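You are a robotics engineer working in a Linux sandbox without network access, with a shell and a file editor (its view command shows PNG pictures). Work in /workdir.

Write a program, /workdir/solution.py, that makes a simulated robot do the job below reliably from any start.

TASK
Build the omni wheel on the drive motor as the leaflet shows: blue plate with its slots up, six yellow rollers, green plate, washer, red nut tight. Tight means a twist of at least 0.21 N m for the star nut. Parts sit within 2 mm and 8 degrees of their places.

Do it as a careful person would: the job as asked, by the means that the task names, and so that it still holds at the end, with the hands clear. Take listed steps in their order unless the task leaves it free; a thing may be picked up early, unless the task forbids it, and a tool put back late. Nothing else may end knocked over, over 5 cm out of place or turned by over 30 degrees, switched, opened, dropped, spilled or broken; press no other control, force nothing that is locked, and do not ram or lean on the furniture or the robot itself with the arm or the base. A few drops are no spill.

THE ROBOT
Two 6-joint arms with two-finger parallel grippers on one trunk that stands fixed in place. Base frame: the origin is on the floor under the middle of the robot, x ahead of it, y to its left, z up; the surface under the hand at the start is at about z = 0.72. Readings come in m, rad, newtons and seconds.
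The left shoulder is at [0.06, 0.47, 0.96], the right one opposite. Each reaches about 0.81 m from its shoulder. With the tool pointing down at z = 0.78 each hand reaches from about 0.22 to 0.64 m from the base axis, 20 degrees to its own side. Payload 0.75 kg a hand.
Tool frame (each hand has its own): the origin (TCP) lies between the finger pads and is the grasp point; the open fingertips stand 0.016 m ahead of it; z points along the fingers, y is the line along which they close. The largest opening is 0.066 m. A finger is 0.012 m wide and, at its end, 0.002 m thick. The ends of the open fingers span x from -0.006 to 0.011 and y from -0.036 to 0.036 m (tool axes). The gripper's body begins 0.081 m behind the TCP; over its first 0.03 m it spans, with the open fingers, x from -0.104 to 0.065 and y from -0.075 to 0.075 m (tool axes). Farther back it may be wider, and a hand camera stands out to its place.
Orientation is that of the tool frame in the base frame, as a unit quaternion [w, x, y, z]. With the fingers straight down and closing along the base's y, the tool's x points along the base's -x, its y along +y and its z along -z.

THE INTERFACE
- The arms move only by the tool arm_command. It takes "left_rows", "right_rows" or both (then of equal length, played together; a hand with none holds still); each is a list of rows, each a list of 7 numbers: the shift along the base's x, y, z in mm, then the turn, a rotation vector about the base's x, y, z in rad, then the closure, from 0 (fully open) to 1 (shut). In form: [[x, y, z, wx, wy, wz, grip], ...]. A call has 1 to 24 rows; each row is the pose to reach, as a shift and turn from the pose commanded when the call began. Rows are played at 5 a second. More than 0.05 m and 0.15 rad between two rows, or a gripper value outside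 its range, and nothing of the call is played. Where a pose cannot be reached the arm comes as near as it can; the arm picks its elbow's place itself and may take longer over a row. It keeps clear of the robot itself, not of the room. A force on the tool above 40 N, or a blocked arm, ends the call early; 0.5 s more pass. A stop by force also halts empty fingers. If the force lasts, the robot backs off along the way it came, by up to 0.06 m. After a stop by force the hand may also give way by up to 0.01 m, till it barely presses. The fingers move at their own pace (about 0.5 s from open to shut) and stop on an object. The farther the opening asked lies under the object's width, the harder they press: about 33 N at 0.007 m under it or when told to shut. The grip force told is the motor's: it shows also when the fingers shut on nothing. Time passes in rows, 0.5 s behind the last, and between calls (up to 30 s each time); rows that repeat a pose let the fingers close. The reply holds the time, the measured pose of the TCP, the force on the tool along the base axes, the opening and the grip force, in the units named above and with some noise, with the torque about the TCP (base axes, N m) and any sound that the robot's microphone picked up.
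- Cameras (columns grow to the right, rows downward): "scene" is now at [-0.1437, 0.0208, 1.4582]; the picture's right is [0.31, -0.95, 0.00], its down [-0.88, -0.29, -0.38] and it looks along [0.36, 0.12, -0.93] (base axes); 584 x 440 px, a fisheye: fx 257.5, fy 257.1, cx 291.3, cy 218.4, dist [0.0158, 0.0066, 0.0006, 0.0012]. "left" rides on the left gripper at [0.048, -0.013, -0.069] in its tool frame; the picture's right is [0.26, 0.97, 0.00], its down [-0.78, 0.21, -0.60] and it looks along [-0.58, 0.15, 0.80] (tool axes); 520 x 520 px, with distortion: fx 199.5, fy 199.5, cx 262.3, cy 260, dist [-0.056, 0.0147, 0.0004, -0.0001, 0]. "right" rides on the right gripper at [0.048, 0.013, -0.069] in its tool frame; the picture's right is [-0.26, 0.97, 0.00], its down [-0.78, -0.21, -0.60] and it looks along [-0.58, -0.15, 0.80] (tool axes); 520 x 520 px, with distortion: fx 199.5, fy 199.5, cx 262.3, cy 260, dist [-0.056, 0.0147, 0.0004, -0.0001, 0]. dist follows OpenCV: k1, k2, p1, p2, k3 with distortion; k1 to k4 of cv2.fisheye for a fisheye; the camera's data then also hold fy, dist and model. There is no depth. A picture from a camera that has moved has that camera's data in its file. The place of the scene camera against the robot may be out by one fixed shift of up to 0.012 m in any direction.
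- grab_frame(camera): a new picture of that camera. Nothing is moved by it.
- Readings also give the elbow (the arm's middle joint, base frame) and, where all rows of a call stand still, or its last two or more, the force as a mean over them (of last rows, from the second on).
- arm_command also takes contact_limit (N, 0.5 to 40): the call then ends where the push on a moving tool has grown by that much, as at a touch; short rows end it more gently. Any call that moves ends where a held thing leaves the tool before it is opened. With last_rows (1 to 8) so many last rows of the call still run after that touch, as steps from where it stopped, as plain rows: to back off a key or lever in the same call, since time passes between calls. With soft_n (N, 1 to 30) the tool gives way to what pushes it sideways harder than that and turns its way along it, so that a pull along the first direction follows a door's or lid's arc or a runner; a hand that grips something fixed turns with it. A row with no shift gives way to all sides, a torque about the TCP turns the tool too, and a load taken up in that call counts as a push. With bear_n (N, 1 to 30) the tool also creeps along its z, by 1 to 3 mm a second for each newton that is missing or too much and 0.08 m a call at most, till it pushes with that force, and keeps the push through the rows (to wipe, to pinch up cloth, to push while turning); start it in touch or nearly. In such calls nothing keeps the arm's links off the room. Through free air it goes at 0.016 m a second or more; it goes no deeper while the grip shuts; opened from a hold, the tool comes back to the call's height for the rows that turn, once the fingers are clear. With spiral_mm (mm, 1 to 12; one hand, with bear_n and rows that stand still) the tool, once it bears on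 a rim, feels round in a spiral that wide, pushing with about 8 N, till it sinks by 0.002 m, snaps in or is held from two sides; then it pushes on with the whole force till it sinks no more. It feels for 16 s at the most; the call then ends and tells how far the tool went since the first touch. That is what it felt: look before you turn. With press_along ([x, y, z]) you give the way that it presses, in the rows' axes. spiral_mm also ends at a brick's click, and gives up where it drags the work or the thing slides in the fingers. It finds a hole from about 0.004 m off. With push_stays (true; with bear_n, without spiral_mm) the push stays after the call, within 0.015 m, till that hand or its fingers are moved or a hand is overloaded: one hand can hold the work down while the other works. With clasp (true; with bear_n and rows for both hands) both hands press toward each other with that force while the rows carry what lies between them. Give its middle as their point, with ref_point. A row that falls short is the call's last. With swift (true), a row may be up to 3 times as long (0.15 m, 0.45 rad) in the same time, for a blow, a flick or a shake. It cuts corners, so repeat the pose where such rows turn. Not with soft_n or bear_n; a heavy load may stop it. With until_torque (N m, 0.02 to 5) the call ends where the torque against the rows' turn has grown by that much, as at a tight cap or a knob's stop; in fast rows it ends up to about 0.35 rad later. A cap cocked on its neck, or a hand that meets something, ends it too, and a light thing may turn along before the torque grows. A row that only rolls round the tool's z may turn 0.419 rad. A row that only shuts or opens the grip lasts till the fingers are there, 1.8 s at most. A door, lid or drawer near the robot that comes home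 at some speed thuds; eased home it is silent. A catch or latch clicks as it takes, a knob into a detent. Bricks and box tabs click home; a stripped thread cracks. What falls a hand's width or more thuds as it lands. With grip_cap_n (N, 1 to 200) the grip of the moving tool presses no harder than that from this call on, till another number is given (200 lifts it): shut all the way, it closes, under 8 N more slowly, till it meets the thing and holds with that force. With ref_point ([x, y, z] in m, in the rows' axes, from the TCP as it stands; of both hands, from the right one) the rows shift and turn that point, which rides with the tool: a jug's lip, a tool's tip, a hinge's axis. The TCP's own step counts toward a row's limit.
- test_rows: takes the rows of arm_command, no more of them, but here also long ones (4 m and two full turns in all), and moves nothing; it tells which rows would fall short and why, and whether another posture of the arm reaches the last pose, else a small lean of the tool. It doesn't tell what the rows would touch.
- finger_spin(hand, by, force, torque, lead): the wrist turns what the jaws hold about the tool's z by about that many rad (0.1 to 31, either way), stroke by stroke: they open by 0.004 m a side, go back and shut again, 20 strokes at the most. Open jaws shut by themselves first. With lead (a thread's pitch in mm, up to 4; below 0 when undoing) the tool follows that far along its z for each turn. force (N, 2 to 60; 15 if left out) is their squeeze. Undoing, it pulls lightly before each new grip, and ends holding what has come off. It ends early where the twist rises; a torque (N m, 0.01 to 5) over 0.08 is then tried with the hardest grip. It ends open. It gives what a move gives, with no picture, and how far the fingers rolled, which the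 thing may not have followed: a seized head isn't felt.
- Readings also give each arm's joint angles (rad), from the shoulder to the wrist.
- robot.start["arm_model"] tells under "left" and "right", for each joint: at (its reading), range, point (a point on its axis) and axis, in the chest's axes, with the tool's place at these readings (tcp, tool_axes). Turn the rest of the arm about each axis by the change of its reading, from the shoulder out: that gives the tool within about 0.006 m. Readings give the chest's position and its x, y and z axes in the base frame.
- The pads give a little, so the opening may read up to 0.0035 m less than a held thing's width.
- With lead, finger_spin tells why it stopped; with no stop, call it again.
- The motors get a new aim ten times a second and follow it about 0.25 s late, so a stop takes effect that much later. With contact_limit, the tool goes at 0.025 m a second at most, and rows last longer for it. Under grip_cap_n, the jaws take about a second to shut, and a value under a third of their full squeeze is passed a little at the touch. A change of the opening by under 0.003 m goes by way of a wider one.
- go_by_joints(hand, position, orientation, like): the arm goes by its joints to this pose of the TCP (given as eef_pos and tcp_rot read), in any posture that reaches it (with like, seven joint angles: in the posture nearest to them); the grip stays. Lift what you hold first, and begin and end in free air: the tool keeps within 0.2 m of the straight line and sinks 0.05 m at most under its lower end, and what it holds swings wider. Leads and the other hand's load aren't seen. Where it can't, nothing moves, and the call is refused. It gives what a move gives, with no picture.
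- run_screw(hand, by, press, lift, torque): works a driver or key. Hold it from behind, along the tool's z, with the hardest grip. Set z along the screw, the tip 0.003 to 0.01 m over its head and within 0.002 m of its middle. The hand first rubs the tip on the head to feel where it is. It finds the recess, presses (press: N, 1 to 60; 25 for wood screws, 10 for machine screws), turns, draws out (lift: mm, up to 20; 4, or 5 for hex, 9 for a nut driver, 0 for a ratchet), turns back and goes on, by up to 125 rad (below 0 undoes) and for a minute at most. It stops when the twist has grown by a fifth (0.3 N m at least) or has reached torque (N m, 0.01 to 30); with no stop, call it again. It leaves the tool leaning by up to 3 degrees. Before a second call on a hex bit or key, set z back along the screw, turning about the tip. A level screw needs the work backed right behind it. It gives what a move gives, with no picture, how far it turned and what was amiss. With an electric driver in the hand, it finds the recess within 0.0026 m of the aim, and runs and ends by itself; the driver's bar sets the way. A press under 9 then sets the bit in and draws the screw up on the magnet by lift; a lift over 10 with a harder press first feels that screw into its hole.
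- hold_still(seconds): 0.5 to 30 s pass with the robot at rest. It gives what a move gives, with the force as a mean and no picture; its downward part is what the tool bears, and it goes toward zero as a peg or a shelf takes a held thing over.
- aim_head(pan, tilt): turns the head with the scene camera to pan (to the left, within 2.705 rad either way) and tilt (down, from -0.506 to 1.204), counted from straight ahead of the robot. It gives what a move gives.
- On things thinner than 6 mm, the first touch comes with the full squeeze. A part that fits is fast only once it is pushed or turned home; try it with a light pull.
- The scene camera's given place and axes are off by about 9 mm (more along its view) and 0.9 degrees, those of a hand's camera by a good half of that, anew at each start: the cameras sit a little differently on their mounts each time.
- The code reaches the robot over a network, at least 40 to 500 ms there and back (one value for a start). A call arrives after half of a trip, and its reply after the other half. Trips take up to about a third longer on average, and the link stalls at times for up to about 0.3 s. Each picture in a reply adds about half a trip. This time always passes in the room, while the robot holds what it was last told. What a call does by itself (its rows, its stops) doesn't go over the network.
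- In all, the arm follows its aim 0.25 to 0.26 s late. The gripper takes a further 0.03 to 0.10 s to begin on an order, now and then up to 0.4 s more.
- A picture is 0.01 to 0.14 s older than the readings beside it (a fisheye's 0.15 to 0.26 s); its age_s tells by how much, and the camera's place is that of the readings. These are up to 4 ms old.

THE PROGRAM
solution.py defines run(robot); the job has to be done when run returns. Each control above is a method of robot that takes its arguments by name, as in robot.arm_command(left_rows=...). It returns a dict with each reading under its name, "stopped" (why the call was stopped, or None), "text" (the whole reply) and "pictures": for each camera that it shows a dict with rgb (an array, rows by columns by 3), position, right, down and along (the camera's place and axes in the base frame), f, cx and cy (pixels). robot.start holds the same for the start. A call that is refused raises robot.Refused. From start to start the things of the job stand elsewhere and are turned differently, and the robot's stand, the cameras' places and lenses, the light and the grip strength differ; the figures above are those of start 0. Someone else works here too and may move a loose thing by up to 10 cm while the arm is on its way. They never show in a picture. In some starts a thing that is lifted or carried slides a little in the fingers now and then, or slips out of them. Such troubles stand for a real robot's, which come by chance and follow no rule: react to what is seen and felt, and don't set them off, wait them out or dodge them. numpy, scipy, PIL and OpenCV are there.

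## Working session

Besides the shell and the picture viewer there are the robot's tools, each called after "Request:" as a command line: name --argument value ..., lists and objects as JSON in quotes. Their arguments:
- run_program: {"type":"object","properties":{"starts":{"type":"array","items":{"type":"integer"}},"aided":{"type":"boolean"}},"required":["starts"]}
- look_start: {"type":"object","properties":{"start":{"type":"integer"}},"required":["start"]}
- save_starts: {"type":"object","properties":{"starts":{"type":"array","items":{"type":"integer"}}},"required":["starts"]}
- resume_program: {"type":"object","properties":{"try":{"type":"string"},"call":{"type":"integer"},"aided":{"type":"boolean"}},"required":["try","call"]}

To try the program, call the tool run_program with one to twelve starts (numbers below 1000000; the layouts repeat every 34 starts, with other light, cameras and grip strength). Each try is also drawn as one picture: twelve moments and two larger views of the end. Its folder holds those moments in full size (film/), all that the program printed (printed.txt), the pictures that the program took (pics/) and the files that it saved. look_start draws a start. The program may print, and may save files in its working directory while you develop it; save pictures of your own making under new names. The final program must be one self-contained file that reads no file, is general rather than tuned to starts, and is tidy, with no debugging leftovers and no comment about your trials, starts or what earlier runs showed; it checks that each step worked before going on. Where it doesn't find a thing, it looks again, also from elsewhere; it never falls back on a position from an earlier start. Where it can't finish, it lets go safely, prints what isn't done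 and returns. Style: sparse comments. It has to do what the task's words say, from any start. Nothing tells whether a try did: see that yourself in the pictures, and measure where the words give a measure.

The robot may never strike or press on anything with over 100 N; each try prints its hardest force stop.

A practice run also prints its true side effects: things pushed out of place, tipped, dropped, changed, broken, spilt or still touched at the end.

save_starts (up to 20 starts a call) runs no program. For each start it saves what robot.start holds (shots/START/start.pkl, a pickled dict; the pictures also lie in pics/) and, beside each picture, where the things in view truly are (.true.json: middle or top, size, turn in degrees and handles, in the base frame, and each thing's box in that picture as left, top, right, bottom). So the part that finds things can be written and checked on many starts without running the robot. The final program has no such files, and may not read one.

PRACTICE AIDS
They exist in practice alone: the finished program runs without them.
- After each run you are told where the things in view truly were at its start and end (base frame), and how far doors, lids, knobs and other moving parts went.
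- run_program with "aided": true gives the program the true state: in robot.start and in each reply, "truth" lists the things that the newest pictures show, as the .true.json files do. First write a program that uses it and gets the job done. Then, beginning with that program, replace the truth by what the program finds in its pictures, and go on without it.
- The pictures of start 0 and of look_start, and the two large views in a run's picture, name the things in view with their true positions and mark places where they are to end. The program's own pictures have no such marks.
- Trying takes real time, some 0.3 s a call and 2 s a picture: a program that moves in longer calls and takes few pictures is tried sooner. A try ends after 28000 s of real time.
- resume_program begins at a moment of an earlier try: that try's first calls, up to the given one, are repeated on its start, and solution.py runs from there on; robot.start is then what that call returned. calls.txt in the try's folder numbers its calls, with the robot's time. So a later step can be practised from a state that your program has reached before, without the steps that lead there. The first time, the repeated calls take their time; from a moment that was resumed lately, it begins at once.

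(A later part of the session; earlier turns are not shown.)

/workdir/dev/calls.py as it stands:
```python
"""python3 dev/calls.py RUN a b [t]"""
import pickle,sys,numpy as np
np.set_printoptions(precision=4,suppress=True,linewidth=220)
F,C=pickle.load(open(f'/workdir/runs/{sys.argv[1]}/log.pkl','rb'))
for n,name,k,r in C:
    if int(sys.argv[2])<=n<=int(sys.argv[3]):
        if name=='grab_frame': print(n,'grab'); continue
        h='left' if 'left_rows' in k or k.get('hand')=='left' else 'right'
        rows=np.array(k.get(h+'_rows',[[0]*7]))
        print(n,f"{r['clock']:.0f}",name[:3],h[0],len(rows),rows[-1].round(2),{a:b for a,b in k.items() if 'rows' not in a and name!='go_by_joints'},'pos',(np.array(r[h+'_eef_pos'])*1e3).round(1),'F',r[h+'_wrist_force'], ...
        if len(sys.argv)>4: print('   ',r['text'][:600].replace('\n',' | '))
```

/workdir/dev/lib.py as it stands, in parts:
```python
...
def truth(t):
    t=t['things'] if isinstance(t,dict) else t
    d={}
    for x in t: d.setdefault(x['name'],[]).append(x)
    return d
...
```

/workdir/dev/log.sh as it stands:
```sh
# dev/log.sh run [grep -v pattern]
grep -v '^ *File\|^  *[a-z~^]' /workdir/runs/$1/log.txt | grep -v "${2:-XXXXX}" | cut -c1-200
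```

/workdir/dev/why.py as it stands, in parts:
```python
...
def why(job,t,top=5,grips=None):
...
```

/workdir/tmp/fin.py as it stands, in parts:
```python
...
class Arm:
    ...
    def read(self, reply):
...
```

```bash
cd /workdir && sh dev/log.sh 029_start116 "fit#\|follow\|slide\|checkpoint\|gate\|landed\|held\|seen" | cut -c1-200 | awk '$1>230' | head -120
```

```text
 231   414 trouble the roller has to be gripped anew
 232   415 choose [[28.5, 28.5, 28.5, 28.5], [31.3, 31.3, 31.3, 31.3], [13.6, 29.8, 15.2, 29.8], [4.0, 3.1, 3.4, 2.9]]
 232   415 plan right roller@[302.2, -365.1, 727.9] yaw -59.3 tilt 0.5 | err [0.2, 1.9, -2.1] yaw 0.7 tilt 11 0 3
 242   431 closed 0.0206 33.2
 256   449 wiggle 2.08901322228916
 257   454 wiggled -1.546754260888239
 257   454 down -1.546754260888239
 261   459 sits [-0.1, -1.4, 0.8, -0.9, -0.1, -0.6] roller@[418.5, -50.2, 806.3] yaw -61.4 tilt 1.4 | err [-2.5, 1.8, -0.7] yaw -1.4 tilt 15
 261   459 choose [[28.5, 28.5, 28.5], [31.2, 31.2, 31.2], [9.2, 28.3, 10.2]]
 261   459 plan left roller@[338.0, 25.6, 732.0] yaw 34.9 tilt 15.3 | err [0.0, 4.6, -3.0] yaw 82.9 tilt 90 0 0
 265   475 trouble the roller can't be gripped that way
 266   477 choose [[28.8, 28.8, 28.8], [31.6, 31.6, 31.6], [14.6, 13.7, 14.0]]
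 266   477 plan right roller@[337.0, 22.0, 734.9] yaw -55.2 tilt 21.4 | err [-1.0, 1.0, -0.1] yaw -7.2 tilt 90 0 1
 291   542 trouble out of reach
 293   545 choose [[28.6, 28.6, 28.6], [31.2, 31.2, 31.2], [18.3, 21.4, 19.2]]
 293   545 plan left roller@[334.4, 24.4, 733.6] yaw -48.6 tilt 0.1 | err [-3.6, 3.4, -1.4] yaw -0.6 tilt 90 0 0
 297   562 trouble the roller is no longer where it was
 301   570 spotted roller@[338.5, 22.4, 728.3] yaw -42.9 tilt 0.1 | err [0.5, 1.4, -6.7] yaw 5.1 tilt 90
 301   570 choose [[28.9, 28.9, 28.9], [31.5, 31.5, 31.5], [18.3, 17.6, 17.9]]
 301   570 plan right roller@[338.5, 22.4, 728.3] yaw -42.9 tilt 0.1 | err [0.5, 1.4, -6.7] yaw 5.1 tilt 90 0 1
 304   584 trouble the roller can't be gripped that way
 305   586 choose [[28.5, 28.5, 28.5], [31.2, 31.2, 31.2], [18.5, 31.2, 19.4]]
 305   586 plan left roller@[337.5, 24.3, 731.9] yaw -136.6 tilt 21.2 | err [-0.5, 3.3, -3.1] yaw -88.6 tilt 90 0 0
 309   600 trouble the roller can't be gripped that way
 310   602 choose [[28.9, 28.9, 28.9], [31.6, 31.6, 31.6], [24.0, 23.1, 23.5]]
 310   602 plan right roller@[336.7, 21.7, 734.7] yaw 119.9 tilt 27.9 | err [-1.3, 0.7, -0.3] yaw -12.1 tilt 90 0 1
 319   631 trouble the roller is no longer where it was
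 323   638 spotted roller@[338.5, 28.4, 728.2] yaw 54.6 tilt 0.0 | err [0.5, 7.4, -6.8] yaw -77.4 tilt 90
 323   638 choose [[28.6, 28.6, 28.6], [31.3, 31.3, 31.3], [27.0, 32.0, 27.9]]
 323   638 plan right roller@[413.9, 2.5, 740.3] yaw 5.9 tilt 0.8 | err [-1.1, 3.5, -0.7] yaw -1.1 tilt 5 16 1
 333   658 closed 0.0205 32.5
 335   659 stopover 4.780716633510075 0 [ 0.3054 -0.3654  0.7305]
 345   676 down -0.4168926990588684
 349   681 trouble the roller has to be gripped anew
 350   683 choose [[28.6, 28.6, 28.6], [27.0, 32.0, 27.9], [4.0, 3.1, 3.4]]
 350   683 plan right roller@[303.1, -369.1, 729.4] yaw 108.2 tilt 0.1 | err [0.1, 2.9, -0.6] yaw 0.2 tilt 34 0 1
 360   698 closed 0.0207 32.8
 362   699 stopover 4.2889909120815375 0 [ 0.3054 -0.3654  0.7305]
 371   710 down -0.9376725683246656
 375   714 trouble the roller has to be gripped anew
 376   716 choose [[28.6, 28.6, 28.6], [27.0, 32.0, 27.9], [4.0, 3.1, 3.4]]
 376   716 plan right roller@[305.8, -364.9, 728.8] yaw 90.0 tilt 0.2 | err [0.8, 1.1, -2.2] yaw 1.0 tilt 34 0 1
 395   739 closed 0.0208 33.0
 407   758 down 0.5260027881204277
 411   763 sits [-0.0, 0.5, -1.2, -0.0, 0.8, 0.3] roller@[477.6, -15.2, 805.5] yaw -60.0 tilt 0.1 | err [-2.4, 2.8, -1.5] yaw 1.0 tilt 15
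 411   763 choose [[28.6, 28.6], [27.1, 27.5]]
 411   763 plan right roller@[558.6, -75.6, 729.4] yaw 30.4 tilt 0.1 | err [-0.4, 3.4, -0.6] yaw -0.6 tilt 0 3 1
 422   783 closed 0.0191 33.2
 424   785 stopover 4.9870056482383 1 [ 0.4852 -0.3644  0.7305]
 433   797 down -0.5619749101608562
 437   803 trouble the roller has to be gripped anew
 438   804 choose [[27.1, 27.5], [3.7, 3.3]]
 438   804 plan right roller@[484.9, -364.7, 729.3] yaw 90.0 tilt 0.1 | err [-1.1, 2.3, -0.7] yaw -0.0 tilt 11 0 1
 448   819 closed 0.021 32.7
 452   827 trouble out of reach
 470   853 down 0.3091508121171316
 474   858 sits [-0.6, 0.1, -0.8, -0.8, -0.1, 0.1] roller@[448.0, 1.6, 805.4] yaw -0.1 tilt 0.1 | err [-2.0, 2.6, -1.6] yaw -0.1 tilt 15
 474   858 choose [[27.1]]
 474   858 plan left roller@[338.7, 28.4, 728.2] yaw 54.6 tilt 0.0 | err [0.7, 7.4, -6.8] yaw -77.4 tilt 90 0 0
 497   915 trouble out of reach
 500   918 choose [[27.0]]
 500   918 plan left roller@[335.8, 24.1, 736.1] yaw -25.2 tilt 0.2 | err [-2.2, 3.1, 1.1] yaw 22.8 tilt 90 0 0
 503   930 trouble the roller is no longer where it was
 507   938 spotted roller@[339.5, 21.5, 728.4] yaw -43.0 tilt 0.1 | err [1.5, 0.5, -6.6] yaw 5.0 tilt 90
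 507   938 choose [[27.4]]
 507   938 plan right roller@[339.5, 21.5, 728.4] yaw -43.0 tilt 0.1 | err [1.5, 0.5, -6.6] yaw 5.0 tilt 90 0 0
 511   950 trouble the roller can't be gripped that way
 511   950 Traceback (most recent call last):
<run_path>._Stop: cap
```

```bash
cd /workdir && cat > tmp/l116.py <<'E'
exec(open('/workdir/dev/why.py').read())
F,C=pickle.load(open('/workdir/runs/029_start116/log.pkl','rb'))
last={}
for n,name,k,r in C:
    if r.get('truth'):
        for nm,ts in truth(r['truth']).items():
            for t in ts:
                if 'roller' in nm and np.hypot(t['centre'][0]-.335,t['centre'][1]-.025)<0.04:
                    s=(nm,tuple(t['centre']),t['yaw'],tuple(t['size']),t.get('tilt'))
                    if last.get(nm)!=s: print(n,r.get('clock'),t, r.get('left_eef_pos'),r.get('right_eef_pos')); last[nm]=s
E
python3 tmp/l116.py | cut -c1-330 | head -40; sh dev/log.sh 029_start116 "fit#\|follow\|slide\|checkpoint\|gate\|landed\|held\|seen" | cut -c1-200 | awk '$1<=231' | head -80
```

```text
1 1.0 {'name': 'wheel roller', 'centre': [0.33, 0.032, 0.73], 'size': [0.031, 0.021, 0.021], 'yaw': 110.0, 'tilt': 0, 'foot_top_z': [0.72, 0.741]} [0.3352, 0.0538, 1.0612] [0.3156, -0.2747, 1.1004]
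78 141.6 {'name': 'wheel roller', 'centre': [0.329, 0.032, 0.731], 'size': [0.031, 0.021, 0.021], 'yaw': 110.0, 'tilt': 4, 'foot_top_z': [0.719, 0.742]} [0.3308, 0.0405, 0.7534] [0.2718, -0.4707, 1.0]
79 142.8 {'name': 'wheel roller', 'centre': [0.331, 0.03, 0.731], 'size': [0.031, 0.021, 0.021], 'yaw': 109.0, 'tilt': 15, 'foot_top_z': [0.716, 0.746]} [0.3345, 0.0376, 0.7516] [0.2717, -0.4707, 0.9999]
80 143.9 {'name': 'wheel roller', 'centre': [0.331, 0.03, 0.731], 'size': [0.031, 0.021, 0.021], 'yaw': 109.0, 'tilt': 18, 'foot_top_z': [0.716, 0.746]} [0.3349, 0.0372, 0.7513] [0.2717, -0.4707, 0.9999]
81 144.9 {'name': 'wheel roller', 'centre': [0.331, 0.033, 0.73], 'size': [0.031, 0.021, 0.021], 'yaw': 109.0, 'tilt': 11, 'foot_top_z': [0.718, 0.743]} [0.3349, 0.0372, 0.7498] [0.2716, -0.4707, 0.9999]
85 150.2 {'name': 'wheel roller', 'centre': [0.333, 0.032, 0.731], 'size': [0.031, 0.021, 0.021], 'yaw': 110.0, 'tilt': 19, 'foot_top_z': [0.715, 0.746]} [0.3346, 0.0394, 0.7522] [0.2715, -0.4707, 0.9998]
86 151.3 {'name': 'wheel roller', 'centre': [0.333, 0.031, 0.731], 'size': [0.031, 0.021, 0.021], 'yaw': 110.0, 'tilt': 24, 'foot_top_z': [0.714, 0.749]} [0.3358, 0.0382, 0.7514] [0.2714, -0.4707, 0.9998]
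87 152.3 {'name': 'wheel roller', 'centre': [0.334, 0.029, 0.732], 'size': [0.031, 0.021, 0.021], 'yaw': 111.0, 'tilt': 32, 'foot_top_z': [0.714, 0.751]} [0.3371, 0.0361, 0.7504] [0.2714, -0.4707, 0.9998]
88 153.8 {'name': 'wheel roller', 'centre': [0.337, 0.023, 0.734], 'size': [0.031, 0.021, 0.021], 'yaw': 110.0, 'tilt': 59, 'foot_top_z': [0.713, 0.754]} [0.34, 0.0309, 0.7576] [0.2714, -0.4707, 0.9998]
89 156.3 {'name': 'wheel roller', 'centre': [0.338, 0.021, 0.735], 'size': [0.031, 0.021, 0.021], 'yaw': 132.0, 'tilt': 90, 'foot_top_z': [0.72, 0.751]} [0.3407, 0.0276, 0.7623] [0.2713, -0.4707, 0.9998]
  19    46 leads {'blue plate': 1, 'roller': 5, 'green plate': 1, 'nut': 1}
  19    46 motor motor@[448.6, -34.5, 718.6] yaw 0.0 tilt 0.1 leaflet [0.5305 0.2445] -0.23420689040981885 2
  21    53 spotted roller@[557.5, -76.8, 728.7] yaw 30.3 tilt 0.0 | err [-1.5, 2.2, -1.3] yaw -0.7 tilt 0
  21    53 spotted roller@[413.0, 2.0, 739.5] yaw 5.6 tilt 0.8 | err [-2.0, 3.0, -1.5] yaw -1.4 tilt 5
  23    56 shadow roller@[556.9, -76.7, 728.9] yaw 30.1 tilt 0.1 | err [-2.1, 2.3, -1.1] yaw -0.9 tilt 0 2.8 3.7
  23    56 shadow roller@[413.1, 2.1, 739.4] yaw 5.6 tilt 0.8 | err [-1.9, 3.1, -1.6] yaw -1.4 tilt 5 2.9 6.3
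  25    62 spotted blue plate@[373.3, -170.2, 740.9] yaw -16.7 tilt 0.4 | err [-1.7, -0.2, -1.1] yaw 0.3 tilt 0
  25    62 spotted green plate@[390.8, -354.5, 728.2] yaw 14.5 tilt 0.5 | err [-1.2, 3.5, 0.2] yaw -0.5 tilt 0
  25    62 spotted nut@[507.6, -274.9, 730.6] yaw -13.7 tilt 0.1 | err [0.6, 1.1, -1.4] yaw 0.3 tilt 0
  25    62 spotted roller@[285.9, -37.8, 728.6] yaw -67.3 tilt 0.0 | err [-1.1, 2.2, -1.4] yaw -0.3 tilt 0
  25    62 spotted roller@[280.9, -191.1, 728.8] yaw -35.0 tilt 0.1 | err [-1.1, 1.9, -1.2] yaw -0.0 tilt 0
  25    62 spotted washer@[379.3, -252.3, 740.9] yaw 0.4 tilt 0.2 | err [-0.7, 2.7, -0.1] yaw -0.0 tilt 0
  25    62 choose [[2.6]]
  25    62 plan right blue plate@[374.7, -167.7, 740.6] yaw -16.5 tilt 0.3 | err [-0.3, 2.3, -1.4] yaw 0.5 tilt 0 3 0
  36    78 closed 0.0446 33.6
  62   111 down -0.8345991629323812
  66   117 sits [-0.5, 0.1, -1.3, -0.3, -0.6, -0.1] blue plate@[447.7, -32.6, 802.6] yaw -89.9 tilt 0.7 | err [-2.3, 2.4, -2.4] yaw 0.1 tilt 0
  69   125 spotted roller@[290.1, 210.3, 728.5] yaw 12.4 tilt 0.6 | err [0.1, 4.3, -1.5] yaw 0.4 tilt 0
  71   127 spotted roller@[328.4, 36.3, 727.9] yaw -68.5 tilt 0.0 | err [-1.6, 4.3, -2.1] yaw 1.5 tilt 0
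  71   127 choose [[28.7, 28.7, 28.7, 28.7, 28.7, 28.7], [29.0, 29.0, 29.0, 29.0, 29.0, 29.0], [3.1, 4.1, 3.7, 3.6, 3.7, 3.1], [2.8, 3.8, 3.4, 3.3, 3.4, 2.8], [4.5, 3.8, 26.2, 4.8, 3.0, 26.2], [3.4, 3
  71   127 plan left roller@[328.4, 36.3, 727.9] yaw -68.5 tilt 0.0 | err [-1.6, 4.3, -2.1] yaw 1.5 tilt 0 0 1
  88   154 closed 0.0138 33.2
  89   156 trouble out of reach
  92   160 choose [[28.7, 28.7, 28.7, 28.7, 28.7, 28.7], [28.8, 28.8, 28.8, 28.8, 28.8, 28.8], [3.1, 4.1, 3.7, 3.6, 3.7, 3.1], [2.8, 3.8, 3.4, 3.3, 3.4, 2.8], [4.5, 3.8, 26.2, 4.8, 3.0, 26.2], [3.4, 4
  92   160 plan left roller@[290.0, 209.8, 728.5] yaw 12.3 tilt 0.6 | err [0.0, 3.8, -1.5] yaw 0.3 tilt 0 0 4
 102   177 closed 0.021 33.3
 115   195 wiggle 3.4327627011463413
 116   200 wiggled 0.4618926326842576
 116   200 down 0.4618926326842576
 120   205 sits [-0.4, -0.1, -0.8, -0.3, -0.4, -0.7] roller@[417.4, -16.9, 805.0] yaw -119.6 tilt 0.0 | err [-2.6, 2.1, -2.0] yaw -0.6 tilt 15
 120   205 choose [[28.7, 28.7, 28.7, 28.7, 28.7], [31.7, 31.7, 31.7, 31.7, 31.7], [3.2, 4.2, 3.7, 4.1, 3.4], [2.8, 3.8, 3.3, 3.7, 3.0], [3.4, 4.3, 3.9, 4.2, 3.5]]
 120   205 plan right roller@[329.9, 36.6, 729.5] yaw -69.9 tilt 0.6 | err [-8.1, 15.6, -5.5] yaw -21.9 tilt 90 0 2
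 127   229 trouble the roller is no longer where it was
 132   238 spotted roller@[338.2, 28.2, 727.9] yaw 51.3 tilt 0.0 | err [0.2, 7.2, -7.1] yaw -80.7 tilt 90
 132   238 choose [[28.5, 28.5, 28.5, 28.5, 28.5], [31.9, 31.9, 31.9, 31.9, 31.9], [3.0, 3.9, 3.5, 3.8, 3.1], [2.5, 3.5, 3.0, 3.4, 2.7], [9.0, 8.6, 9.5, 9.7, 9.2]]
 132   238 plan right roller@[285.4, -36.6, 728.6] yaw -67.0 tilt 0.2 | err [-1.6, 3.4, -1.4] yaw 0.0 tilt 0 0 0
 142   253 closed 0.0206 32.6
 168   287 wiggle 5.606003084487776
 169   292 wiggled -1.6082104751179438
 169   292 down -1.6082104751179438
 173   297 sits [-0.6, 0.3, -1.8, 0.6, -0.6, 0.9] roller@[447.6, -66.0, 803.5] yaw -179.8 tilt 0.7 | err [-1.4, 2.0, -3.5] yaw 1.2 tilt 15
 173   297 choose [[28.5, 28.5, 28.5, 28.5], [30.5, 31.2, 31.2, 31.2], [4.0, 3.1, 3.4, 2.8], [8.9, 9.5, 9.8, 9.2]]
 173   297 plan right roller@[338.2, 28.2, 727.9] yaw 51.3 tilt 0.0 | err [0.2, 7.2, -7.1] yaw -80.7 tilt 90 0 1
 177   310 trouble the roller is no longer where it was
 182   323 spotted roller@[338.7, 22.5, 728.1] yaw -43.7 tilt 0.1 | err [0.7, 1.5, -6.9] yaw 4.3 tilt 90
 182   323 choose [[28.8, 28.8, 28.8, 28.8], [29.9, 31.4, 31.4, 31.4], [4.3, 3.4, 3.7, 3.1], [4.7, 8.5, 6.2, 8.3]]
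 182   323 plan left roller@[338.7, 22.5, 728.1] yaw -43.7 tilt 0.1 | err [0.7, 1.5, -6.9] yaw 4.3 tilt 90 0 0
 198   354 trouble the roller is no longer where it was
 203   364 spotted roller@[338.6, 22.2, 728.1] yaw -44.5 tilt 0.1 | err [0.6, 1.2, -6.9] yaw 3.5 tilt 90
 203   364 choose [[28.8, 28.8, 28.8, 28.8], [31.5, 31.5, 31.5, 31.5], [4.3, 3.4, 3.7, 3.1], [9.3, 8.5, 8.9, 8.3]]
 203   364 plan right roller@[338.6, 22.2, 728.1] yaw -44.5 tilt 0.1 | err [0.6, 1.2, -6.9] yaw 3.5 tilt 90 0 1
 206   379 trouble the roller can't be gripped that way
 207   380 choose [[28.5, 28.5, 28.5, 28.5], [31.3, 31.3, 31.3, 31.3], [4.0, 3.1, 3.4, 2.8], [13.7, 29.8, 15.2, 29.8]]
 207   380 plan right roller@[280.4, -191.2, 728.8] yaw -34.8 tilt 0.1 | err [-57.6, -212.2, -6.2] yaw 13.2 tilt 90 0 3
 216   396 closed 0.021 32.6
 218   398 stopover 4.069663091997521 0 [ 0.3016 -0.3655  0.7305]
 227   410 down -1.53288745024871
 231   414 trouble the roller has to be gripped anew
```

```bash
cd /workdir && sh dev/log.sh 029_start116 "checkpoint" | cut -c1-230 | awk '$1>=66 && $1<=103'; python3 dev/calls.py 029_start116 72 92 | cut -c1-200; cat src/f_parts.py
```

```text
  66      fit#45 blue plate pic 66 share 0.87 n 163 odd 1 blur 2.1 d [0.5, -1.3, 0.6, -0.3, -0.7, -0.3]
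  66   117 sits [-0.5, 0.1, -1.3, -0.3, -0.6, -0.1] blue plate@[447.7, -32.6, 802.6] yaw -89.9 tilt 0.7 | err [-2.3, 2.4, -2.4] yaw 0.1 tilt 0
  67   121   follow r err [3.4, -0.3, 0.9, -0.1, -0.3, 0.1] half [4.2, 11.0, 9.3, 2.9, 2.0, 3.9] bend 2.03
  68   125   follow l err [1.4, 1.4, -4.9, 0.1, 0.6, 0.3] half [5.3, 12.4, 9.6, 4.3, 2.0, 3.3] bend 1.85
  69      fit#46 roller pic 69 share 0.99 n 20 odd 2 blur 3.7 d [0.6, -3.5, 11.7, -3.2, 1.9, 4.2]
  69   125 spotted roller@[290.1, 210.3, 728.5] yaw 12.4 tilt 0.6 | err [0.1, 4.3, -1.5] yaw 0.4 tilt 0
  70   127   follow l err [-1.5, 0.5, -2.8, 0.1, -0.2, 0.1] half [7.0, 8.6, 9.4, 4.0, 2.4, 3.2] bend 1.31
  71      fit#47 roller pic 71 share 0.90 n 15 odd 0 blur 5.0 d [1.1, 0.1, 1.6, -0.1, -0.1, 0.0]
  71      fit#48 roller pic 71 share 0.93 n 18 odd 1 blur 6.0 d [-1.1, -3.5, 3.9, 0.2, -0.1, -0.5]
  71      fit#49 roller pic 71 share 0.92 n 19 odd 1 blur 3.5 d [0.8, -3.3, 7.7, 1.6, -5.5, 6.3]
  71   127 spotted roller@[328.4, 36.3, 727.9] yaw -68.5 tilt 0.0 | err [-1.6, 4.3, -2.1] yaw 1.5 tilt 0
  71   127 choose [[28.7, 28.7, 28.7, 28.7, 28.7, 28.7], [29.0, 29.0, 29.0, 29.0, 29.0, 29.0], [3.1, 4.1, 3.7, 3.6, 3.7, 3.1], [2.8, 3.8, 3.4, 3.3, 3.4, 2.8], [4.5, 3.8, 26.2, 4.8, 3.0, 26.2], [3.4, 3
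  71   127 plan left roller@[328.4, 36.3, 727.9] yaw -68.5 tilt 0.0 | err [-1.6, 4.3, -2.1] yaw 1.5 tilt 0 0 1
  73   136   follow l err [2.4, -1.6, 3.8, 0.1, -0.2, -0.3] half [6.7, 8.3, 9.6, 3.9, 2.5, 3.2] bend 1.13
  74      fit#50 roller pic 74 share 0.79 n 23 odd 0 blur 4.7 d [-0.6, 0.7, -1.1, -0.1, 0.0, 0.9]
  74      fit#51 roller pic 74 share 1.00 n 29 odd 4 blur 7.3 d [-0.4, 0.5, -0.5, 2.4, -8.6, 12.2]
  74   136 seen roller@[328.7, 35.9, 728.7] yaw -68.9 tilt 0.2 | err [-1.3, 3.9, -1.3] yaw 1.1 tilt 0
  75   139   follow l err [1.5, 2.4, -0.9, -0.3, 0.0, 0.7] half [6.9, 8.5, 9.3, 3.6, 2.5, 3.3] bend 1.15
  76   140   slide [-1.5, -2.3, -5.1] extra [-4.6, -1.3, -0.0] err [0.7, 1.9, -0.3] | q-pred [3.0, -0.1, 1.7, -0.1, -3.2, 2.7] pred [-5, 10, 0, 1, -9, -8]
  77      fit#52 roller pic 77 share 0.87 n 28 odd 0 blur 0.9 d [-0.2, 0.2, -0.4, -1.3, -0.1, 0.3]
  77   140 seen roller@[328.8, 35.6, 729.1] yaw -69.2 tilt 0.3 | err [-1.2, 3.6, -0.9] yaw 0.8 tilt 0
  77   140 gate [-0.7, -2.2, 0.7, 0.8, -1.0, -1.2]
  78   142   slide [-0.3, -2.8, -5.0] extra [-1.1, 2.1, 0.0] err [-3.1, 2.1, 0.3] | q-pred [-3.7, -0.2, -0.1, 0.8, 5.1, -5.9] pred [-3, 9, 0, 0, -8, -4]
  79   143   slide [3.4, -2.5, -4.1] extra [5.5, -0.3, 3.8] err [0.3, -0.3, 2.3] | q-pred [-0.2, -2.2, -4.9, 1.2, 5.5, -6.6] pred [3, 22, -28, 0, 12, 11]
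  80   144   slide [-0.3, 0.3, -2.3] extra [-1.0, -1.3, 0.3] err [0.7, -0.8, 2.1] | q-pred [0.4, -2.8, -2.5, -0.3, 2.8, 0.3] pred [0, 5, 0, 0, -3, 0]
  81   145   slide [-0.7, 0.8, -2.1] extra [-1.1, 1.5, 1.6] err [0.7, -0.8, 0.6] | q-pred [0.2, 0.4, -3.3, -0.1, 0.5, 1.1] pred [0, 0, 8, 0, -10, 0]
  82   147   follow l err [-1.1, 0.5, -0.4, 0.3, -0.1, 0.2] half [5.4, 8.2, 6.2, 3.6, 1.4, 4.9] bend 1.14
  83   149   slide [1.1, -0.6, -5.6] extra [3.7, 3.5, -0.3] err [-1.3, 1.1, 0.1] | q-pred [-0.5, -4.4, 8.6, -0.4, -5.9, 0.3] pred [1, 11, 0, 1, -13, 0]
  84      fit#53 roller pic 84 share 0.23 n 7 odd 0 blur 0.6 d [0.1, 0.2, -0.1, 0.1, 0.2, -0.1]
  84      fit#54 roller pic 84 share 0.93 n 28 odd 0 blur 6.8 d [-0.1, 1.6, 0.7, -1.1, 1.7, 1.6]
  84   149 seen roller@[330.4, 36.4, 729.6] yaw -70.0 tilt 0.5 | err [-0.6, 3.4, -0.4] yaw 1.0 tilt 11
  84   149 gate [2.8, -0.2, 0.3, -0.1, 1.0, -0.9]
  85   150   slide [3.2, -0.8, -5.4] extra [1.0, -1.8, 1.6] err [-0.7, 0.3, -1.3] | q-pred [-0.6, 1.3, 2.1, -0.2, -2.3, 3.5] pred [4, 21, -21, 0, 4, 5]
  86   151   slide [0.9, -0.7, -2.5] extra [0.1, -0.2, 0.0] err [0.4, -0.5, 1.7] | q-pred [0.0, -3.7, 0.6, 0.4, -0.1, -1.2] pred [1, 9, -8, 0, 0, 0]
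  86   151 landed [-0.4, 0.5, -1.7, -0.3, 0.9, -0.7]
  87   152   slide [-0.4, 0.5, -3.7] extra [0.2, -0.3, -0.4] err [1.7, -2.8, 2.7] | q-pred [0.5, -2.7, -5.2, -1.3, -3.0, 2.1] pred [0, 7, 0, 0, -5, 0]
  88   154 closed 0.0138 33.2
  89   156 trouble out of reach
  92   160   follow l err [-1.8, 1.0, -7.5, 0.5, 0.6, -0.2] half [5.6, 8.4, 6.2, 3.6, 2.2, 4.3] bend 1.09
  92   160 choose [[28.7, 28.7, 28.7, 28.7, 28.7, 28.7], [28.8, 28.8, 28.8, 28.8, 28.8, 28.8], [3.1, 4.1, 3.7, 3.6, 3.7, 3.1], [2.8, 3.8, 3.4, 3.3, 3.4, 2.8], [4.5, 3.8, 26.2, 4.8, 3.0, 26.2], [3.4, 4
  92   160 plan left roller@[290.0, 209.8, 728.5] yaw 12.3 tilt 0.6 | err [0.0, 3.8, -1.5] yaw 0.3 tilt 0 0 4
  93   168   follow l err [0.4, 3.5, -1.4, 0.7, 0.6, 0.2] half [5.6, 8.4, 6.2, 3.6, 2.2, 4.3] bend 1.68
  94      fit#55 roller pic 94 share 0.99 n 24 odd 0 blur 3.1 d [0.1, -0.0, 1.8, 0.9, 0.4, 1.1]
  94   168 seen roller@[290.3, 209.6, 727.6] yaw 11.5 tilt 0.3 | err [0.3, 3.6, -2.4] yaw -0.5 tilt 0
  95   170   follow l err [0.3, -1.9, -0.3, -0.1, -0.1, -0.1] half [5.3, 8.4, 6.0, 3.5, 2.4, 4.3] bend 1.67
  96   171   slide [-0.3, 1.8, -5.7] extra [2.0, -0.5, -0.4] err [0.9, -2.2, 0.2] | q-pred [0.6, 0.1, -2.8, -1.5, -2.8, 0.9] pred [0, 15, 0, 3, -10, 0]
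  97      fit#56 roller pic 97 share 0.90 n 29 odd 0 blur 0.8 d [-0.1, 0.0, -1.1, 0.1, 0.0, -0.3]
  97   171 seen roller@[290.1, 209.7, 728.1] yaw 11.7 tilt 0.1 | err [0.1, 3.7, -1.9] yaw -0.3 tilt 0
  97   171 gate [-1.1, 2.3, 0.4, 0.1, 0.3, 0.5]
  98   173   slide [-0.7, 1.8, -5.3] extra [0.8, -1.9, -0.2] err [1.3, -2.4, 0.3] | q-pred [-0.4, -1.2, -1.8, 1.6, -2.6, 0.5] pred [0, 14, 0, 1, -11, -1]
  99   174   slide [-1.0, 2.1, -4.1] extra [-0.8, 3.2, 0.8] err [1.0, -1.2, 1.7] | q-pred [-0.2, -0.1, -3.6, 1.0, -0.1, -0.6] pred [1, 0, 15, 3, -19, 0]
 100   175   slide [-1.0, 1.2, -1.7] extra [-0.1, 0.4, -0.6] err [0.6, -0.2, 0.6] | q-pred [-0.3, 0.6, -3.8, 1.9, 4.9, 0.7] pred [0, 0, 8, 0, -10, -2]
 100   175 landed [-0.6, 0.2, -0.6, 0.6, 0.7, 1.0]
 101   176   slide [-0.6, 0.2, -2.6] extra [0.0, 0.1, -0.2] err [0.8, -0.7, 2.5] | q-pred [-0.0, -6.0, -1.2, -0.1, 3.8, 0.2] pred [0, 5, 2, 0, -8, -2]
 102   177 closed 0.021 33.3
 103   179   follow l err [-1.9, -0.1, -3.0, 0.0, 0.4, -0.0] half [4.8, 8.4, 6.3, 3.5, 2.0, 4.3] bend 1.68
72 133 arm l 2 [0.   0.   0.   0.   0.   0.   0.58] {} pos [324.6  51.3 849.1] F [-2.4, 4.4, 0.4] T [-0.03, 0.04, -0.05] open 0.0281 0.1 
73 136 arm l 15 [  9.36 -14.08 -65.34  -0.01   0.02   1.39   0.58] {} pos [335.5  36.9 787.8] F [-3.4, 7.2, 1.7] T [-0.08, -0.03, -0.09] open 0.0281 0.3 
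74 grab
75 139 arm l 7 [  1.67  10.63 -28.11  -0.     0.05   0.01   0.58] {} pos [335.   41.6 763.4] F [-0.1, -0.6, 2.0] T [0.06, 0.03, 0.01] open 0.0281 0.1 
76 140 arm l 3 [-6.13 -3.66 -5.12  0.    0.    0.    0.58] {} pos [334.2  41.3 758. ] F [-0.3, -1.1, 1.9] T [0.07, 0.03, -0.02] open 0.0281 0.0 
77 grab
78 142 arm l 3 [-1.45 -0.7  -4.94  0.    0.    0.    0.58] {} pos [330.8  40.5 753.4] F [-0.3, 2.9, 2.5] T [0.05, 0.1, -0.04] open 0.028 0.0 
79 143 arm l 3 [ 8.92 -2.78 -0.33  0.    0.    0.    0.58] {} pos [334.5  37.6 751.6] F [-3.1, 6.2, 2.5] T [-0.12, -0.04, 0.09] open 0.0282 0.1 
80 144 arm l 2 [-1.31 -0.99 -2.08  0.    0.    0.    0.58] {} pos [334.9  37.2 751.3] F [-3.0, 5.1, 3.1] T [-0.02, 0.06, 0.04] open 0.0279 0.5 
81 145 arm l 2 [-1.82  2.28 -0.49  0.    0.    0.    0.58] {} pos [334.9  37.2 749.8] F [0.7, -1.2, 0.5] T [0.06, 0.11, 0.01] open 0.0277 0.0 
82 147 arm l 9 [-4.54  0.88 12.92  0.01 -0.02 -0.02  0.58] {} pos [332.2  39.3 764.4] F [1.4, -1.9, 1.3] T [0.02, 0.04, -0.03] open 0.0277 0.1 
83 149 arm l 3 [ 4.75  2.92 -5.9   0.    0.    0.    0.58] {} pos [332.   40.  758.9] F [0.2, -0.9, 2.0] T [0.05, 0.04, 0.11] open 0.0277 0.0 
84 grab
85 150 arm l 3 [ 4.22 -2.64 -3.88  0.    0.    0.    0.58] {} pos [334.6  39.4 752.2] F [-4.1, 5.1, 2.4] T [-0.09, -0.01, 0.06] open 0.0283 0.4 
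86 151 arm l 2 [ 0.99 -0.89 -2.51  0.    0.    0.    0.58] {} pos [335.8  38.2 751.4] F [-4.3, 4.7, 3.5] T [-0.13, 0.0, 0.04] open 0.0283 0.6 
87 152 arm l 2 [-0.17  0.25 -4.15  0.    0.    0.    0.58] {} pos [337.1  36.1 750.4] F [-2.6, 3.0, 7.0] T [0.0, 0.02, 0.07] open 0.0284 1.0 
88 154 arm l 2 [0. 0. 0. 0. 0. 0. 1.] {} pos [340.   30.9 757.6] F [-2.3, 2.1, 10.8] T [-0.22, -0.01, 0.04] open 0.0138 33.2 
89 156 arm l 2 [0.   0.   0.   0.   0.   0.   0.58] {} pos [340.7  27.6 762.3] F [1.4, -1.4, -0.4] T [0.02, 0.05, 0.02] open 0.0279 0.0 
90 157 hol r 1 [0 0 0 0 0 0 0] {'seconds': 0.5} pos [ 271.3 -470.7  999.8] F [1.0, -0.6, -0.5] T [0.03, 0.03, 0.05] open 0.0653 0.0 
91 158 go_ l 1 [0 0 0 0 0 0 0] {} pos [340.3  28.1 762.2] F [-3.6, 5.9, 0.9] T [-0.06, -0.06, -0.02] open 0.0279 0.1 
92 160 arm l 5 [ 0.66 -2.53 31.72 -0.01 -0.   -0.    0.58] {} pos [338.9  28.3 780.2] F [0.6, -2.2, -3.3] T [-0.05, -0.1, 0.02] open 0.0279 0.1 
# ---------------------------------------------------------------- the parts (sizes in mm)

# The middle of the fingers' end edges in the tool's frame, and half their length.
TIP, TIP_HALF = np.array([3.6, 0, 16.16]) * MM, 4.85 * MM
LEANS = np.array([-15, 0, 8, 16, 23, 29, 35, 40, 45]) * DEG


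def finger_section(h):
    """Corners of a finger h mm above its end; y counts outward from where it grips."""
    return [[x, y, 16.16 - h] for x in (-1.24 - 0.363 * h, 8.43 + 0.198 * h) for y in (0.1 * h, 1.62 + 0.451 * h)]


def finger_pieces():
    base = [[x, y, z] for x, z in ((-20, -72), (20, -72), (-26, -55), (27.5, -55), (27.5, -48), (19.5, -38), (-21, -38))
            for y in (0.1 * (16 - z), 28)]
    return [np.array(finger_section(0) + finger_section(66)) * MM, np.array(base) * MM]


def fingers(opening):
    one = [piece + [0, opening / 2, 0] for piece in finger_pieces()]
    return Shape(one + [piece * [1, -1, 1] for piece in one], 1.2 * MM, lambda x, y, z: z > np.where(x > 0, -8, -33))


class Grip:
    """A way to hold a part; T is the tool's pose in the part's frame.

    The fingers reach down from the height top to low, and their ends lie by ahead beyond the part's middle.
    A grip that isn't final only serves to bring the part nearer."""

    def __init__(self, yaw, lean, ahead, top, low, width, opening, final=True):
        R = facing(yaw, lean)
        tip = rz(yaw) @ [ahead * MM, 0, low * MM + TIP_HALF * abs(np.sin(lean))]
        self.T = pose(tip - R @ TIP, R)
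        self.depth, self.width, self.opening, self.final = (top - low) * MM, width * MM, opening * MM, final
        self.skew = 0 if final else 5 * abs(wrap(yaw, np.pi / 2))


class Kind:
    """A kind of part. Its origin lies `rest` above what it stands on; it looks the same every `period`."""

    def __init__(self, name, colour, pieces, rest, radius, height, period, grips=(), spacing=0.8, keep=None):
        self.name, self.colour, self.period, self.grips = name, colour, period, grips
        self.shape = Shape(pieces, spacing * MM, keep, colour is None)
        self.rest, self.radius, self.height = rest * MM, radius * MM, height * MM
        self.twins = [pose(R=rz(a)) for a in np.arange(0, 6.28, period or 15 * DEG)]
        self.turns = np.outer(np.arange(-6, 6) * period / 12 if period else [0], UP)
        tilts = [rot(flat(a) * tilt * DEG) for tilt, n in ((14, 6), (30, 9), (48, 12)) for a in np.arange(n) * 6.28 / n]
        self.tumbles = np.array([rotvec(R @ rot(turn)) for R in [np.eye(3)] + tilts for turn in self.turns[::2]])


def motor_pieces():
    shaft = np.vstack([prism(hexagon(5.95), 80.15, 104), prism(hexagon(5), 104.9, 104.9)])
    bolts = [prism(ring(3.87, 12) + at, 6.45, 10.9) for at in square(41.4)]
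    return [prism(square(50), 0, 6.3), prism(square(1) * [25.7, 25.2], 6.45, 28.5),
            lathe([(17.1, 28.5), (17.1, 42)]), lathe([(18.4, 42), (18.4, 67.9)]), lathe([(13.9, 75.1), (13.9, 80)]),
            shaft, lathe([(3.8, 104.9), (3.8, 123.8), (2.8, 124.8)], 16)] + bolts


def nut_pieces():
    a = np.linspace(-0.5, 0.5, 11) * SIXTH
    side, top = (np.vstack([(r + 1.5 * np.cos(6 * a))[:, None] * np.c_[np.cos(a), np.sin(a)], [0, 0]])
                 for r in (14.8, 13.8))
    return sixfold([np.vstack([prism(side, 14.8, 24), prism(top, 25, 25)])]) + [lathe([(9.8, 0), (9.8, 15.8)], 24)]


def washer_pieces():
    inner, outer = ring(4.6, 24), ring(12.6, 24)
    return [prism([inner[k - 1], inner[k], outer[k - 1], outer[k]], 0, 5) for k in range(24)]


MOTOR = Kind("motor", None, motor_pieces(), 0, 70, 125, None, spacing=1.2)
SHAFT = Shape(motor_pieces()[4:7], keep=lambda x, y, z: z > 81, creases=True)
BLUE = Kind("blue plate", "blue", sixfold([hex_sector(6.6, 22.56, -8.85, 0), post(22.56, 11.9, 42.5, -8.85, 0)]),
            8.85, 42.5, 9, SIXTH, [Grip(90 * DEG, a, 5.5 * np.tan(a), 0, -7.3, 45.1, 56) for a in LEANS])
GREEN = Kind("green plate", "green", [prism(hexagon(22.65, SIXTH / 2), 0, 3.4), lathe([(14.4, 0), (14.4, 16)], 24)]
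             + sixfold([post(22.65, 11.8, 42.5, 0, 3.4)]), 0, 42.5, 16, SIXTH,
             [Grip(yaw * DEG, a, 4 * np.tan(a), 16, 6, 29, 40) for a in LEANS for yaw in (0, 20, 40)])
ROLLER = Kind("roller", "yellow", [lathe([(10.5 - 2.3 * s * s, 11.18 * s) for s in np.linspace(-1, 1, 9)])
                                   @ ry(np.pi / 2).T], 10.5, 15.5, 21, np.pi,
              [Grip(90 * DEG, 0, 0, 10.5, 3.0, 22.4, 28)]
              + [Grip(yaw * DEG, a, 4 * np.tan(a), 10.5, -3.5, width, width + 9, False)
                 for yaw, width in ((0, 21), (-15, 22), (15, 22), (-30, 23.5), (30, 23.5)) for a in LEANS[1::2]]
              + [Grip(yaw * DEG, 0, 0, 10.5, 3.0, 23.5, 32, False) for yaw in (68, 79, 101, 112)])
# The grip for a roller in a tight corner, whose pose is searched for each time.
PINCH = Grip(0, 0, 0, 10.5, -2, 23.5, 33, False)
ROLLER.twins = [T @ pose(R=rx(a)) for T in ROLLER.twins for a in np.arange(0, 6.28, 7.5 * DEG)]
WASHER = Kind("washer", None, washer_pieces(), 0, 12.5, 5, None,
              [Grip(0, a, 5 * a, 5, 0.7, 25, 35) for a in LEANS], keep=lambda x, y, z: z > 4.9)
NUT = Kind("nut", "red", nut_pieces(), 0, 16.3, 25, SIXTH,
           [Grip(0, a, 5 * np.tan(a), 25, 15, 27.5, 41) for a in LEANS]
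           + [Grip(yaw * DEG, a, 4 * np.tan(a), 25, 17, 31, 41, False) for yaw in (-20, 20) for a in LEANS[-3:]])

# Heights on the motor's shaft: the blue plate's top, the washer's underside, the nut's before it is turned.
BLUE_TOP, HUB_TOP, NUT_START, PITCH = 89.8 * MM, 106.3 * MM, 119 * MM, 1.25 * MM
POCKET, AXLE_DEPTH = 34 * MM, 2.5 * MM
# The height of the washer's place on its holder.
PEDESTAL = 18.5 * MM
```

```bash
cd /workdir && cat src/h_gauge.py; sh dev/log.sh 029_start123 "fit#\|follow\|slide\|checkpoint\|gate\|landed\|held\|seen\|choose\|stroke\|miss\|firm" | cut -c1-170 | grep -B2 trouble | head -70
```

```text
# ---------------------------------------------------------------- where things truly are

class Thing:
    """A part at pose T: in the base frame, or in the tool's frame of the arm that holds it."""

    def __init__(self, kind, T):
        self.kind, self.T, self.holder = kind, T, None

    def place(self):
        return self.holder.tool() @ self.T if self.holder else self.T


def tilt_motor(view, fit, others, prior):
    """Tries a fit of the motor at other tilts, for its base may match while its shaft doesn't."""
    def worth(fit):
        d = gap(prior[0], fit.T)
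        shaft = fit_shape(view, SHAFT, fit.T, None, others, (fit.T, 1e14 * np.eye(6)), (2,))
        return fit.share + 0.25 * shaft.share - 0.003 * d @ prior[1] @ d

    tilts = np.vstack([ring(tilt * DEG, n) for tilt, n in ((1.3, 6), (2.6, 10), (4, 12), (5.5, 14))])
    for _ in range(3):
        starts = [slide_outline(view, MOTOR.shape, fit.T @ pose(R=rot([*tilt, 0])), None, others, 4) for tilt in tilts]
        starts = sorted(starts, key=lambda start: -start[0])[:8]
        best = max((fit_shape(view, MOTOR.shape, T, None, others, prior, (4, 3, 2, 2)) for _, T in starts), key=worth)
        if worth(best) < worth(fit) + 0.01:
            break
        fit = best
    return fit


class Gauge:
    """A Kalman filter over the poses of things and the errors of the arms.

    An arm's errors are its joints' offsets, its camera's mount and its stand."""

    ERRORS = np.array([12, 8, 8, 45, 30, 45] + [5, 5, 5, 7, 7, 7] + [4, 4, 2, 5, 5, 1]) * 1e-3
    WANDER = np.array([1, 1.5, 1.5, 2, 2, 2]) * 1e-3

    def __init__(self, arms):
        self.arms, self.things = list(arms), []
        self.P = np.diag(np.tile(self.ERRORS, len(self.arms)) ** 2)
        self.lens = {arm.name: arm.mount for arm in self.arms}
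        self.seen_at = {arm.name: arm.q for arm in self.arms}

    def slot(self, thing):
        first = 18 * len(self.arms) + 6 * self.things.index(thing)
        return slice(first, first + 6)

    def forget(self, thing):
        if thing in self.things:
            keep = np.delete(np.arange(len(self.P)), self.slot(thing))
            self.P = self.P[np.ix_(keep, keep)]
            self.things.remove(thing)

    def expect(self, thing, spread, along=np.zeros(3)):
        """Starts a thing afresh, with these standard deviations in mm and mrad, and one more along a line."""
        self.forget(thing)
        self.things.append(thing)
        self.P = np.pad(self.P, (0, 6))
        self.P[-6:-3, -6:-3] = np.outer(along, along)
        self.loosen(thing, spread)

    def loosen(self, thing, spread):
        self.P[self.slot(thing), self.slot(thing)] += np.diag((np.array(spread) * 1e-3) ** 2)

    def distrust(self, arm):
        first = 18 * self.arms.index(arm)
        self.P[first:first + 18, first:first + 18] += np.diag((0.4 * self.ERRORS) ** 2)

    def tie(self, thing, other, spread):
        """Starts a thing afresh that sits on another."""
        self.expect(thing, spread)
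        J = np.eye(len(self.P))
        J[self.slot(thing), self.slot(other)] = lever(other.T[:3, 3], thing.T[:3, 3])
        self.P = J @ self.P @ J.T

    def camera(self, arm):
        return arm.tool() @ self.lens[arm.name]

    def take(self, arm, picture):
        view = View(picture)
        first = 18 * self.arms.index(arm)
        travel = np.abs(arm.q - self.seen_at[arm.name]).max()
        self.P[first:first + 6, first:first + 6] += np.diag(self.WANDER ** 2 * min(travel, 1.0) + 1e-4 ** 2)
        self.seen_at[arm.name] = arm.q
        view.arm, view.T = arm, self.camera(arm)
        view.fingers = fingers(arm.opening)
        return view

    def predict(self, arm, thing):
        """A thing's pose in the camera's frame, and its Jacobian; no thing means the fingers."""
        tool, axes, points = arm.true.frames(arm.q)
        camera = tool @ self.lens[arm.name]
        place = thing.place() if thing else tool
        at, first = place[:3, 3], 18 * self.arms.index(arm)
        from_tool = np.kron(np.eye(2), tool[:3, :3])
        J = np.zeros((6, len(self.P)))
        J[:, first + 6:first + 12] = -lever(camera[:3, 3], at) @ from_tool
        if thing and thing.holder:
            J[:, self.slot(thing)] = from_tool
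        elif thing:
            J[:, self.slot(thing)] = np.eye(6)
            J[:, first:first + 6] = -np.c_[np.cross(axes, at - points), axes].T
            J[:, first + 12:first + 18] = -lever(points[0], at)
        return inv(camera) @ place, np.kron(np.eye(2), camera[:3, :3].T) @ J

    def update(self, J, info, pull):
        gain = self.P @ J.T @ np.linalg.inv(np.eye(len(J)) + info @ J @ self.P @ J.T)
        step = gain @ pull
        self.P -= gain @ info @ J @ self.P
        self.P = (self.P + self.P.T) / 2
        for arm, d in zip(self.arms, step[:18 * len(self.arms)].reshape(-1, 18)):
            arm.true.offset = arm.true.offset + d[:6]
            self.lens[arm.name] = nudged(self.lens[arm.name], d[6:12])
            arm.true.shoulder = arm.true.shoulder + d[12:15]
            arm.true.stand = rot(d[15:]) @ arm.true.stand
        for thing in self.things:
            thing.T = nudged(thing.T, step[self.slot(thing)])

    def level(self, thing):
        """Takes a thing that is nearly level to be level, and to lie on the table or pedestal if it seems about to."""
        rows = np.eye(len(self.P))[self.slot(thing)]
        axes = thing.T[:3, :1 if thing.kind is ROLLER else 2].T
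        if np.abs(axes[:, 2]).max() < 0.17:
            self.update(np.cross(axes, UP) @ rows[3:], np.eye(len(axes)) / 0.015 ** 2, -axes[:, 2] / 0.015 ** 2)
        height = thing.T[2, 3] - thing.kind.rest - TABLE
        if thing.kind is WASHER and -4.5 * MM < height - PEDESTAL < 20 * MM:
            miss = PEDESTAL - 0.5 * MM - height
        elif thing.kind is WASHER and height < 5.5 * MM:
            miss = -height
        elif height < -3.5 * MM:
            miss = -1.5 * MM - height
        else:
            return
        self.update(rows[2:3], np.eye(1) / (1.5 * MM) ** 2, np.array([miss]) / (1.5 * MM) ** 2)

    def in_the_way(self, view, thing):
        """Shapes that may hide a thing, with their poses in the camera's frame."""
        back = inv(self.camera(view.arm))
        near = [t for t in self.things if t is not thing and (
            t.holder is view.arm or np.linalg.norm(t.place()[:2, 3] - thing.place()[:2, 3]) < 0.12)]
        return [(view.fingers, inv(self.lens[view.arm.name]))] + [(t.kind.shape, back @ t.place()) for t in near]

    def in_sight(self, view, thing, margin=40):
        """The share of a thing's outline that nothing known hides."""
        T, shape = self.predict(view.arm, thing)[0], thing.kind.shape
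        p = T[:3, 3]
        if p[2] < 0.02 or np.linalg.norm(p) > 0.34 - margin * MM or not view.inside(view.project(p), margin):
            return 0.0
        return len(outline(view, shape, T, self.in_the_way(view, thing))[0]) / max(len(outline(view, shape, T)[0]), 1)

    def shows(self, view, thing):
        """Whether the picture has a thing's colour where it should be; None if that place is hidden."""
        X = apply(self.predict(view.arm, thing)[0], 0.6 * thing.kind.shape.points[::5])
        uv, far = view.project(X), np.linalg.norm(X, axis=1)
        seen = view.inside(uv) & (X[:, 2] > 0.02)
        for shape, T in self.in_the_way(view, thing):
            seen &= shape.reach_from_camera(T, unit(X)) > far - 0.4 * thing.kind.radius
        if seen.mean() < 0.3:
            return None
        return bool((view.sample(view.colour(thing.kind.colour), uv[seen]) > 0.3).mean() > 0.45)

    def match(self, view, thing, turns=np.zeros((1, 3)), askew=False):
        """Fits a thing, or the fingers, around where it is expected, without taking the result in.

        turns are the rotations by which the thing may differ from that; askew is for the motor as seen
        by an arm whose errors aren't known yet."""
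        T, J = self.predict(view.arm, thing)
        far = np.linalg.norm(T[:3, 3])
        shape, colour = (thing.kind.shape, thing.kind.colour) if thing else (view.fingers, None)
        others = self.in_the_way(view, thing) if thing else ()
        # What no picture tells better: the edges' bias, above all along the line of sight.
        bias = max(0.004, 0.35 * far / view.f[0] / shape.size)
        floor = np.diag([(0.0006 * far) ** 2] * 3 + [(0.7 * bias) ** 2] * 3)
        floor[:3, :3] += bias ** 2 * np.outer(T[:3, 3], T[:3, 3])
        spread = J @ self.P @ J.T + floor
        across = np.eye(3) - np.outer(T[:3, 3], T[:3, 3]) / far ** 2
        blur = np.sqrt(np.linalg.eigvalsh(across @ spread[:3, :3] @ across)[-1]) * view.f[0] / far
        starts, spans = [(T, T)], (3, 2, 2)

        def possible(T):
            # The green hub has nearly the washer's outline, and seen from its edge any line has.
            return shape is not WASHER.shape or is_washer(view, T, 0.15)

        if thing is None and blur > 1:
            starts, spans = [(start, T) for start in shift_dark_shape(view, shape, T)], (4, 3, 3, 2, 2)
        elif blur > 1 or len(turns) > 1:
            turned = [nudged(T, np.r_[0, 0, 0, turn @ view.T[:3, :3]]) for turn in turns]
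            skews = np.zeros((1, 3))
            if askew and blur > 3:
                skews = 1.2 * (np.indices((4, 4, 4)).reshape(3, -1).T - 1.5) @ np.linalg.cholesky(spread[3:, 3:]).T
            radius = min(3 * blur + 1, 45)
            tries = [(*slide_outline(view, shape, nudged(t, np.r_[0, 0, 0, skew]), colour, others, radius), t)
                     for t in turned for skew in skews]
            starts = [t[1:] for t in sorted(tries, key=lambda t: -t[0] * possible(t[1]))[:3 + len(tries) // 14]]
            spans = (5, 4, 3, 2, 2)
        firm = np.linalg.inv(spread)
        fits = [(fit_shape(view, shape, start, colour, others, (at, firm), spans), at) for start, at in starts]
        fit, centre = max(fits, key=lambda f: f[0].share * min(f[0].count, 10) * possible(f[0].T))
        if askew:
            fit = tilt_motor(view, fit, others, (centre, firm))
        if shape is MOTOR.shape:
            # Its long edges shine, so that each is off as a whole.
            fit.info = fit.info / 4
        d = gap(centre, fit.T)
        soften = np.linalg.inv(np.eye(6) + fit.info @ floor)
        fit.J, fit.turn, fit.odd = J, np.linalg.solve(T, centre), d @ firm @ d
        fit.info, fit.pull = soften @ fit.info, soften @ (fit.info + firm) @ d
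        L("fit", view, thing, fit, d, blur)
        if fit.count < 7 or fit.odd > 40 or not possible(fit.T):
            fit.share = 0.0
        return fit

    def accept(self, view, thing, fit):
        if thing:
            thing.T = thing.T @ fit.turn
        self.update(fit.J, fit.info, fit.pull)
        view.T = self.camera(view.arm)

    def measure(self, view, thing, share=0.55, **options):
        """Looks for a thing where it is expected; says whether it was found there."""
        fit = self.match(view, thing, **options)
        if fit.share >= share:
            self.accept(view, thing, fit)
        return fit.share >= share

    def find_fingers(self, views, share):
        """Takes in where a camera sees its own fingers, from the picture that shows them best."""
        fit, view = max(((self.match(view, None), view) for view in views), key=lambda f: f[0].share)
        if fit.share >= share:
            self.accept(view, None, fit)
        return fit.share >= share

    def track(self, view, thing):
        """The same for a thing that may have shifted."""
        self.loosen(thing, [0.3, 0.3, 0.3, 10, 10, 10])
        fit, steady = self.match(view, thing), self.P.copy()
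        if fit.share < 0.8:
            self.loosen(thing, [4, 4, 4, 120, 120, 120])
            pivots = np.outer(np.arange(-3, 4) * 0.2, view.arm.tool()[:3, 1])
            if thing.holder and not view.arm.grip.final:
                pivots = np.vstack([pivots, np.outer([-0.5, -0.25, 0.25, 0.5], UP)])
            moved = self.match(view, thing, pivots if thing.holder else thing.kind.turns)
            if moved.share > max(fit.share + 0.17, 0.62):
                self.accept(view, thing, moved)
                return True
            self.P = steady
        if fit.share > 0.45:
            self.accept(view, thing, fit)
        return fit.share > 0.45


 147   262 wiggled 0.5866056578983647
 147   262 down 0.5866056578983647
 148   263 trouble the roller doesn't go down
 153   274 trouble out of reach
 160   288 trouble out of reach
 162   292 stopover 4.269337077725451 0 [ 0.2987 -0.0509  0.7305]
 165   299 trouble out of reach
 171   310 trouble out of reach
 176   322 trouble out of reach
 183   336 trouble out of reach
 185   339 stopover 4.590670610129652 0 [ 0.3309 -0.0788  0.7305]
 187   343 trouble out of reach
 193   352 trouble out of reach
 198   363 trouble out of reach
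--
 318   535 sits [0.2, 0.2, -0.5, -0.0, -0.0, -0.9] roller@[454.3, 3.0, 802.7] yaw -178.5 tilt 0.4 | err [5.3, 4.0, -4.3] yaw -1.5 tilt 15
 318   535 plan left roller@[358.2, 316.0, 727.8] yaw -89.6 tilt 0.0 | err [4.2, 3.0, -2.2] yaw -0.6 tilt 0 0 1
 356   587 trouble the arm doesn't come to its aim
```

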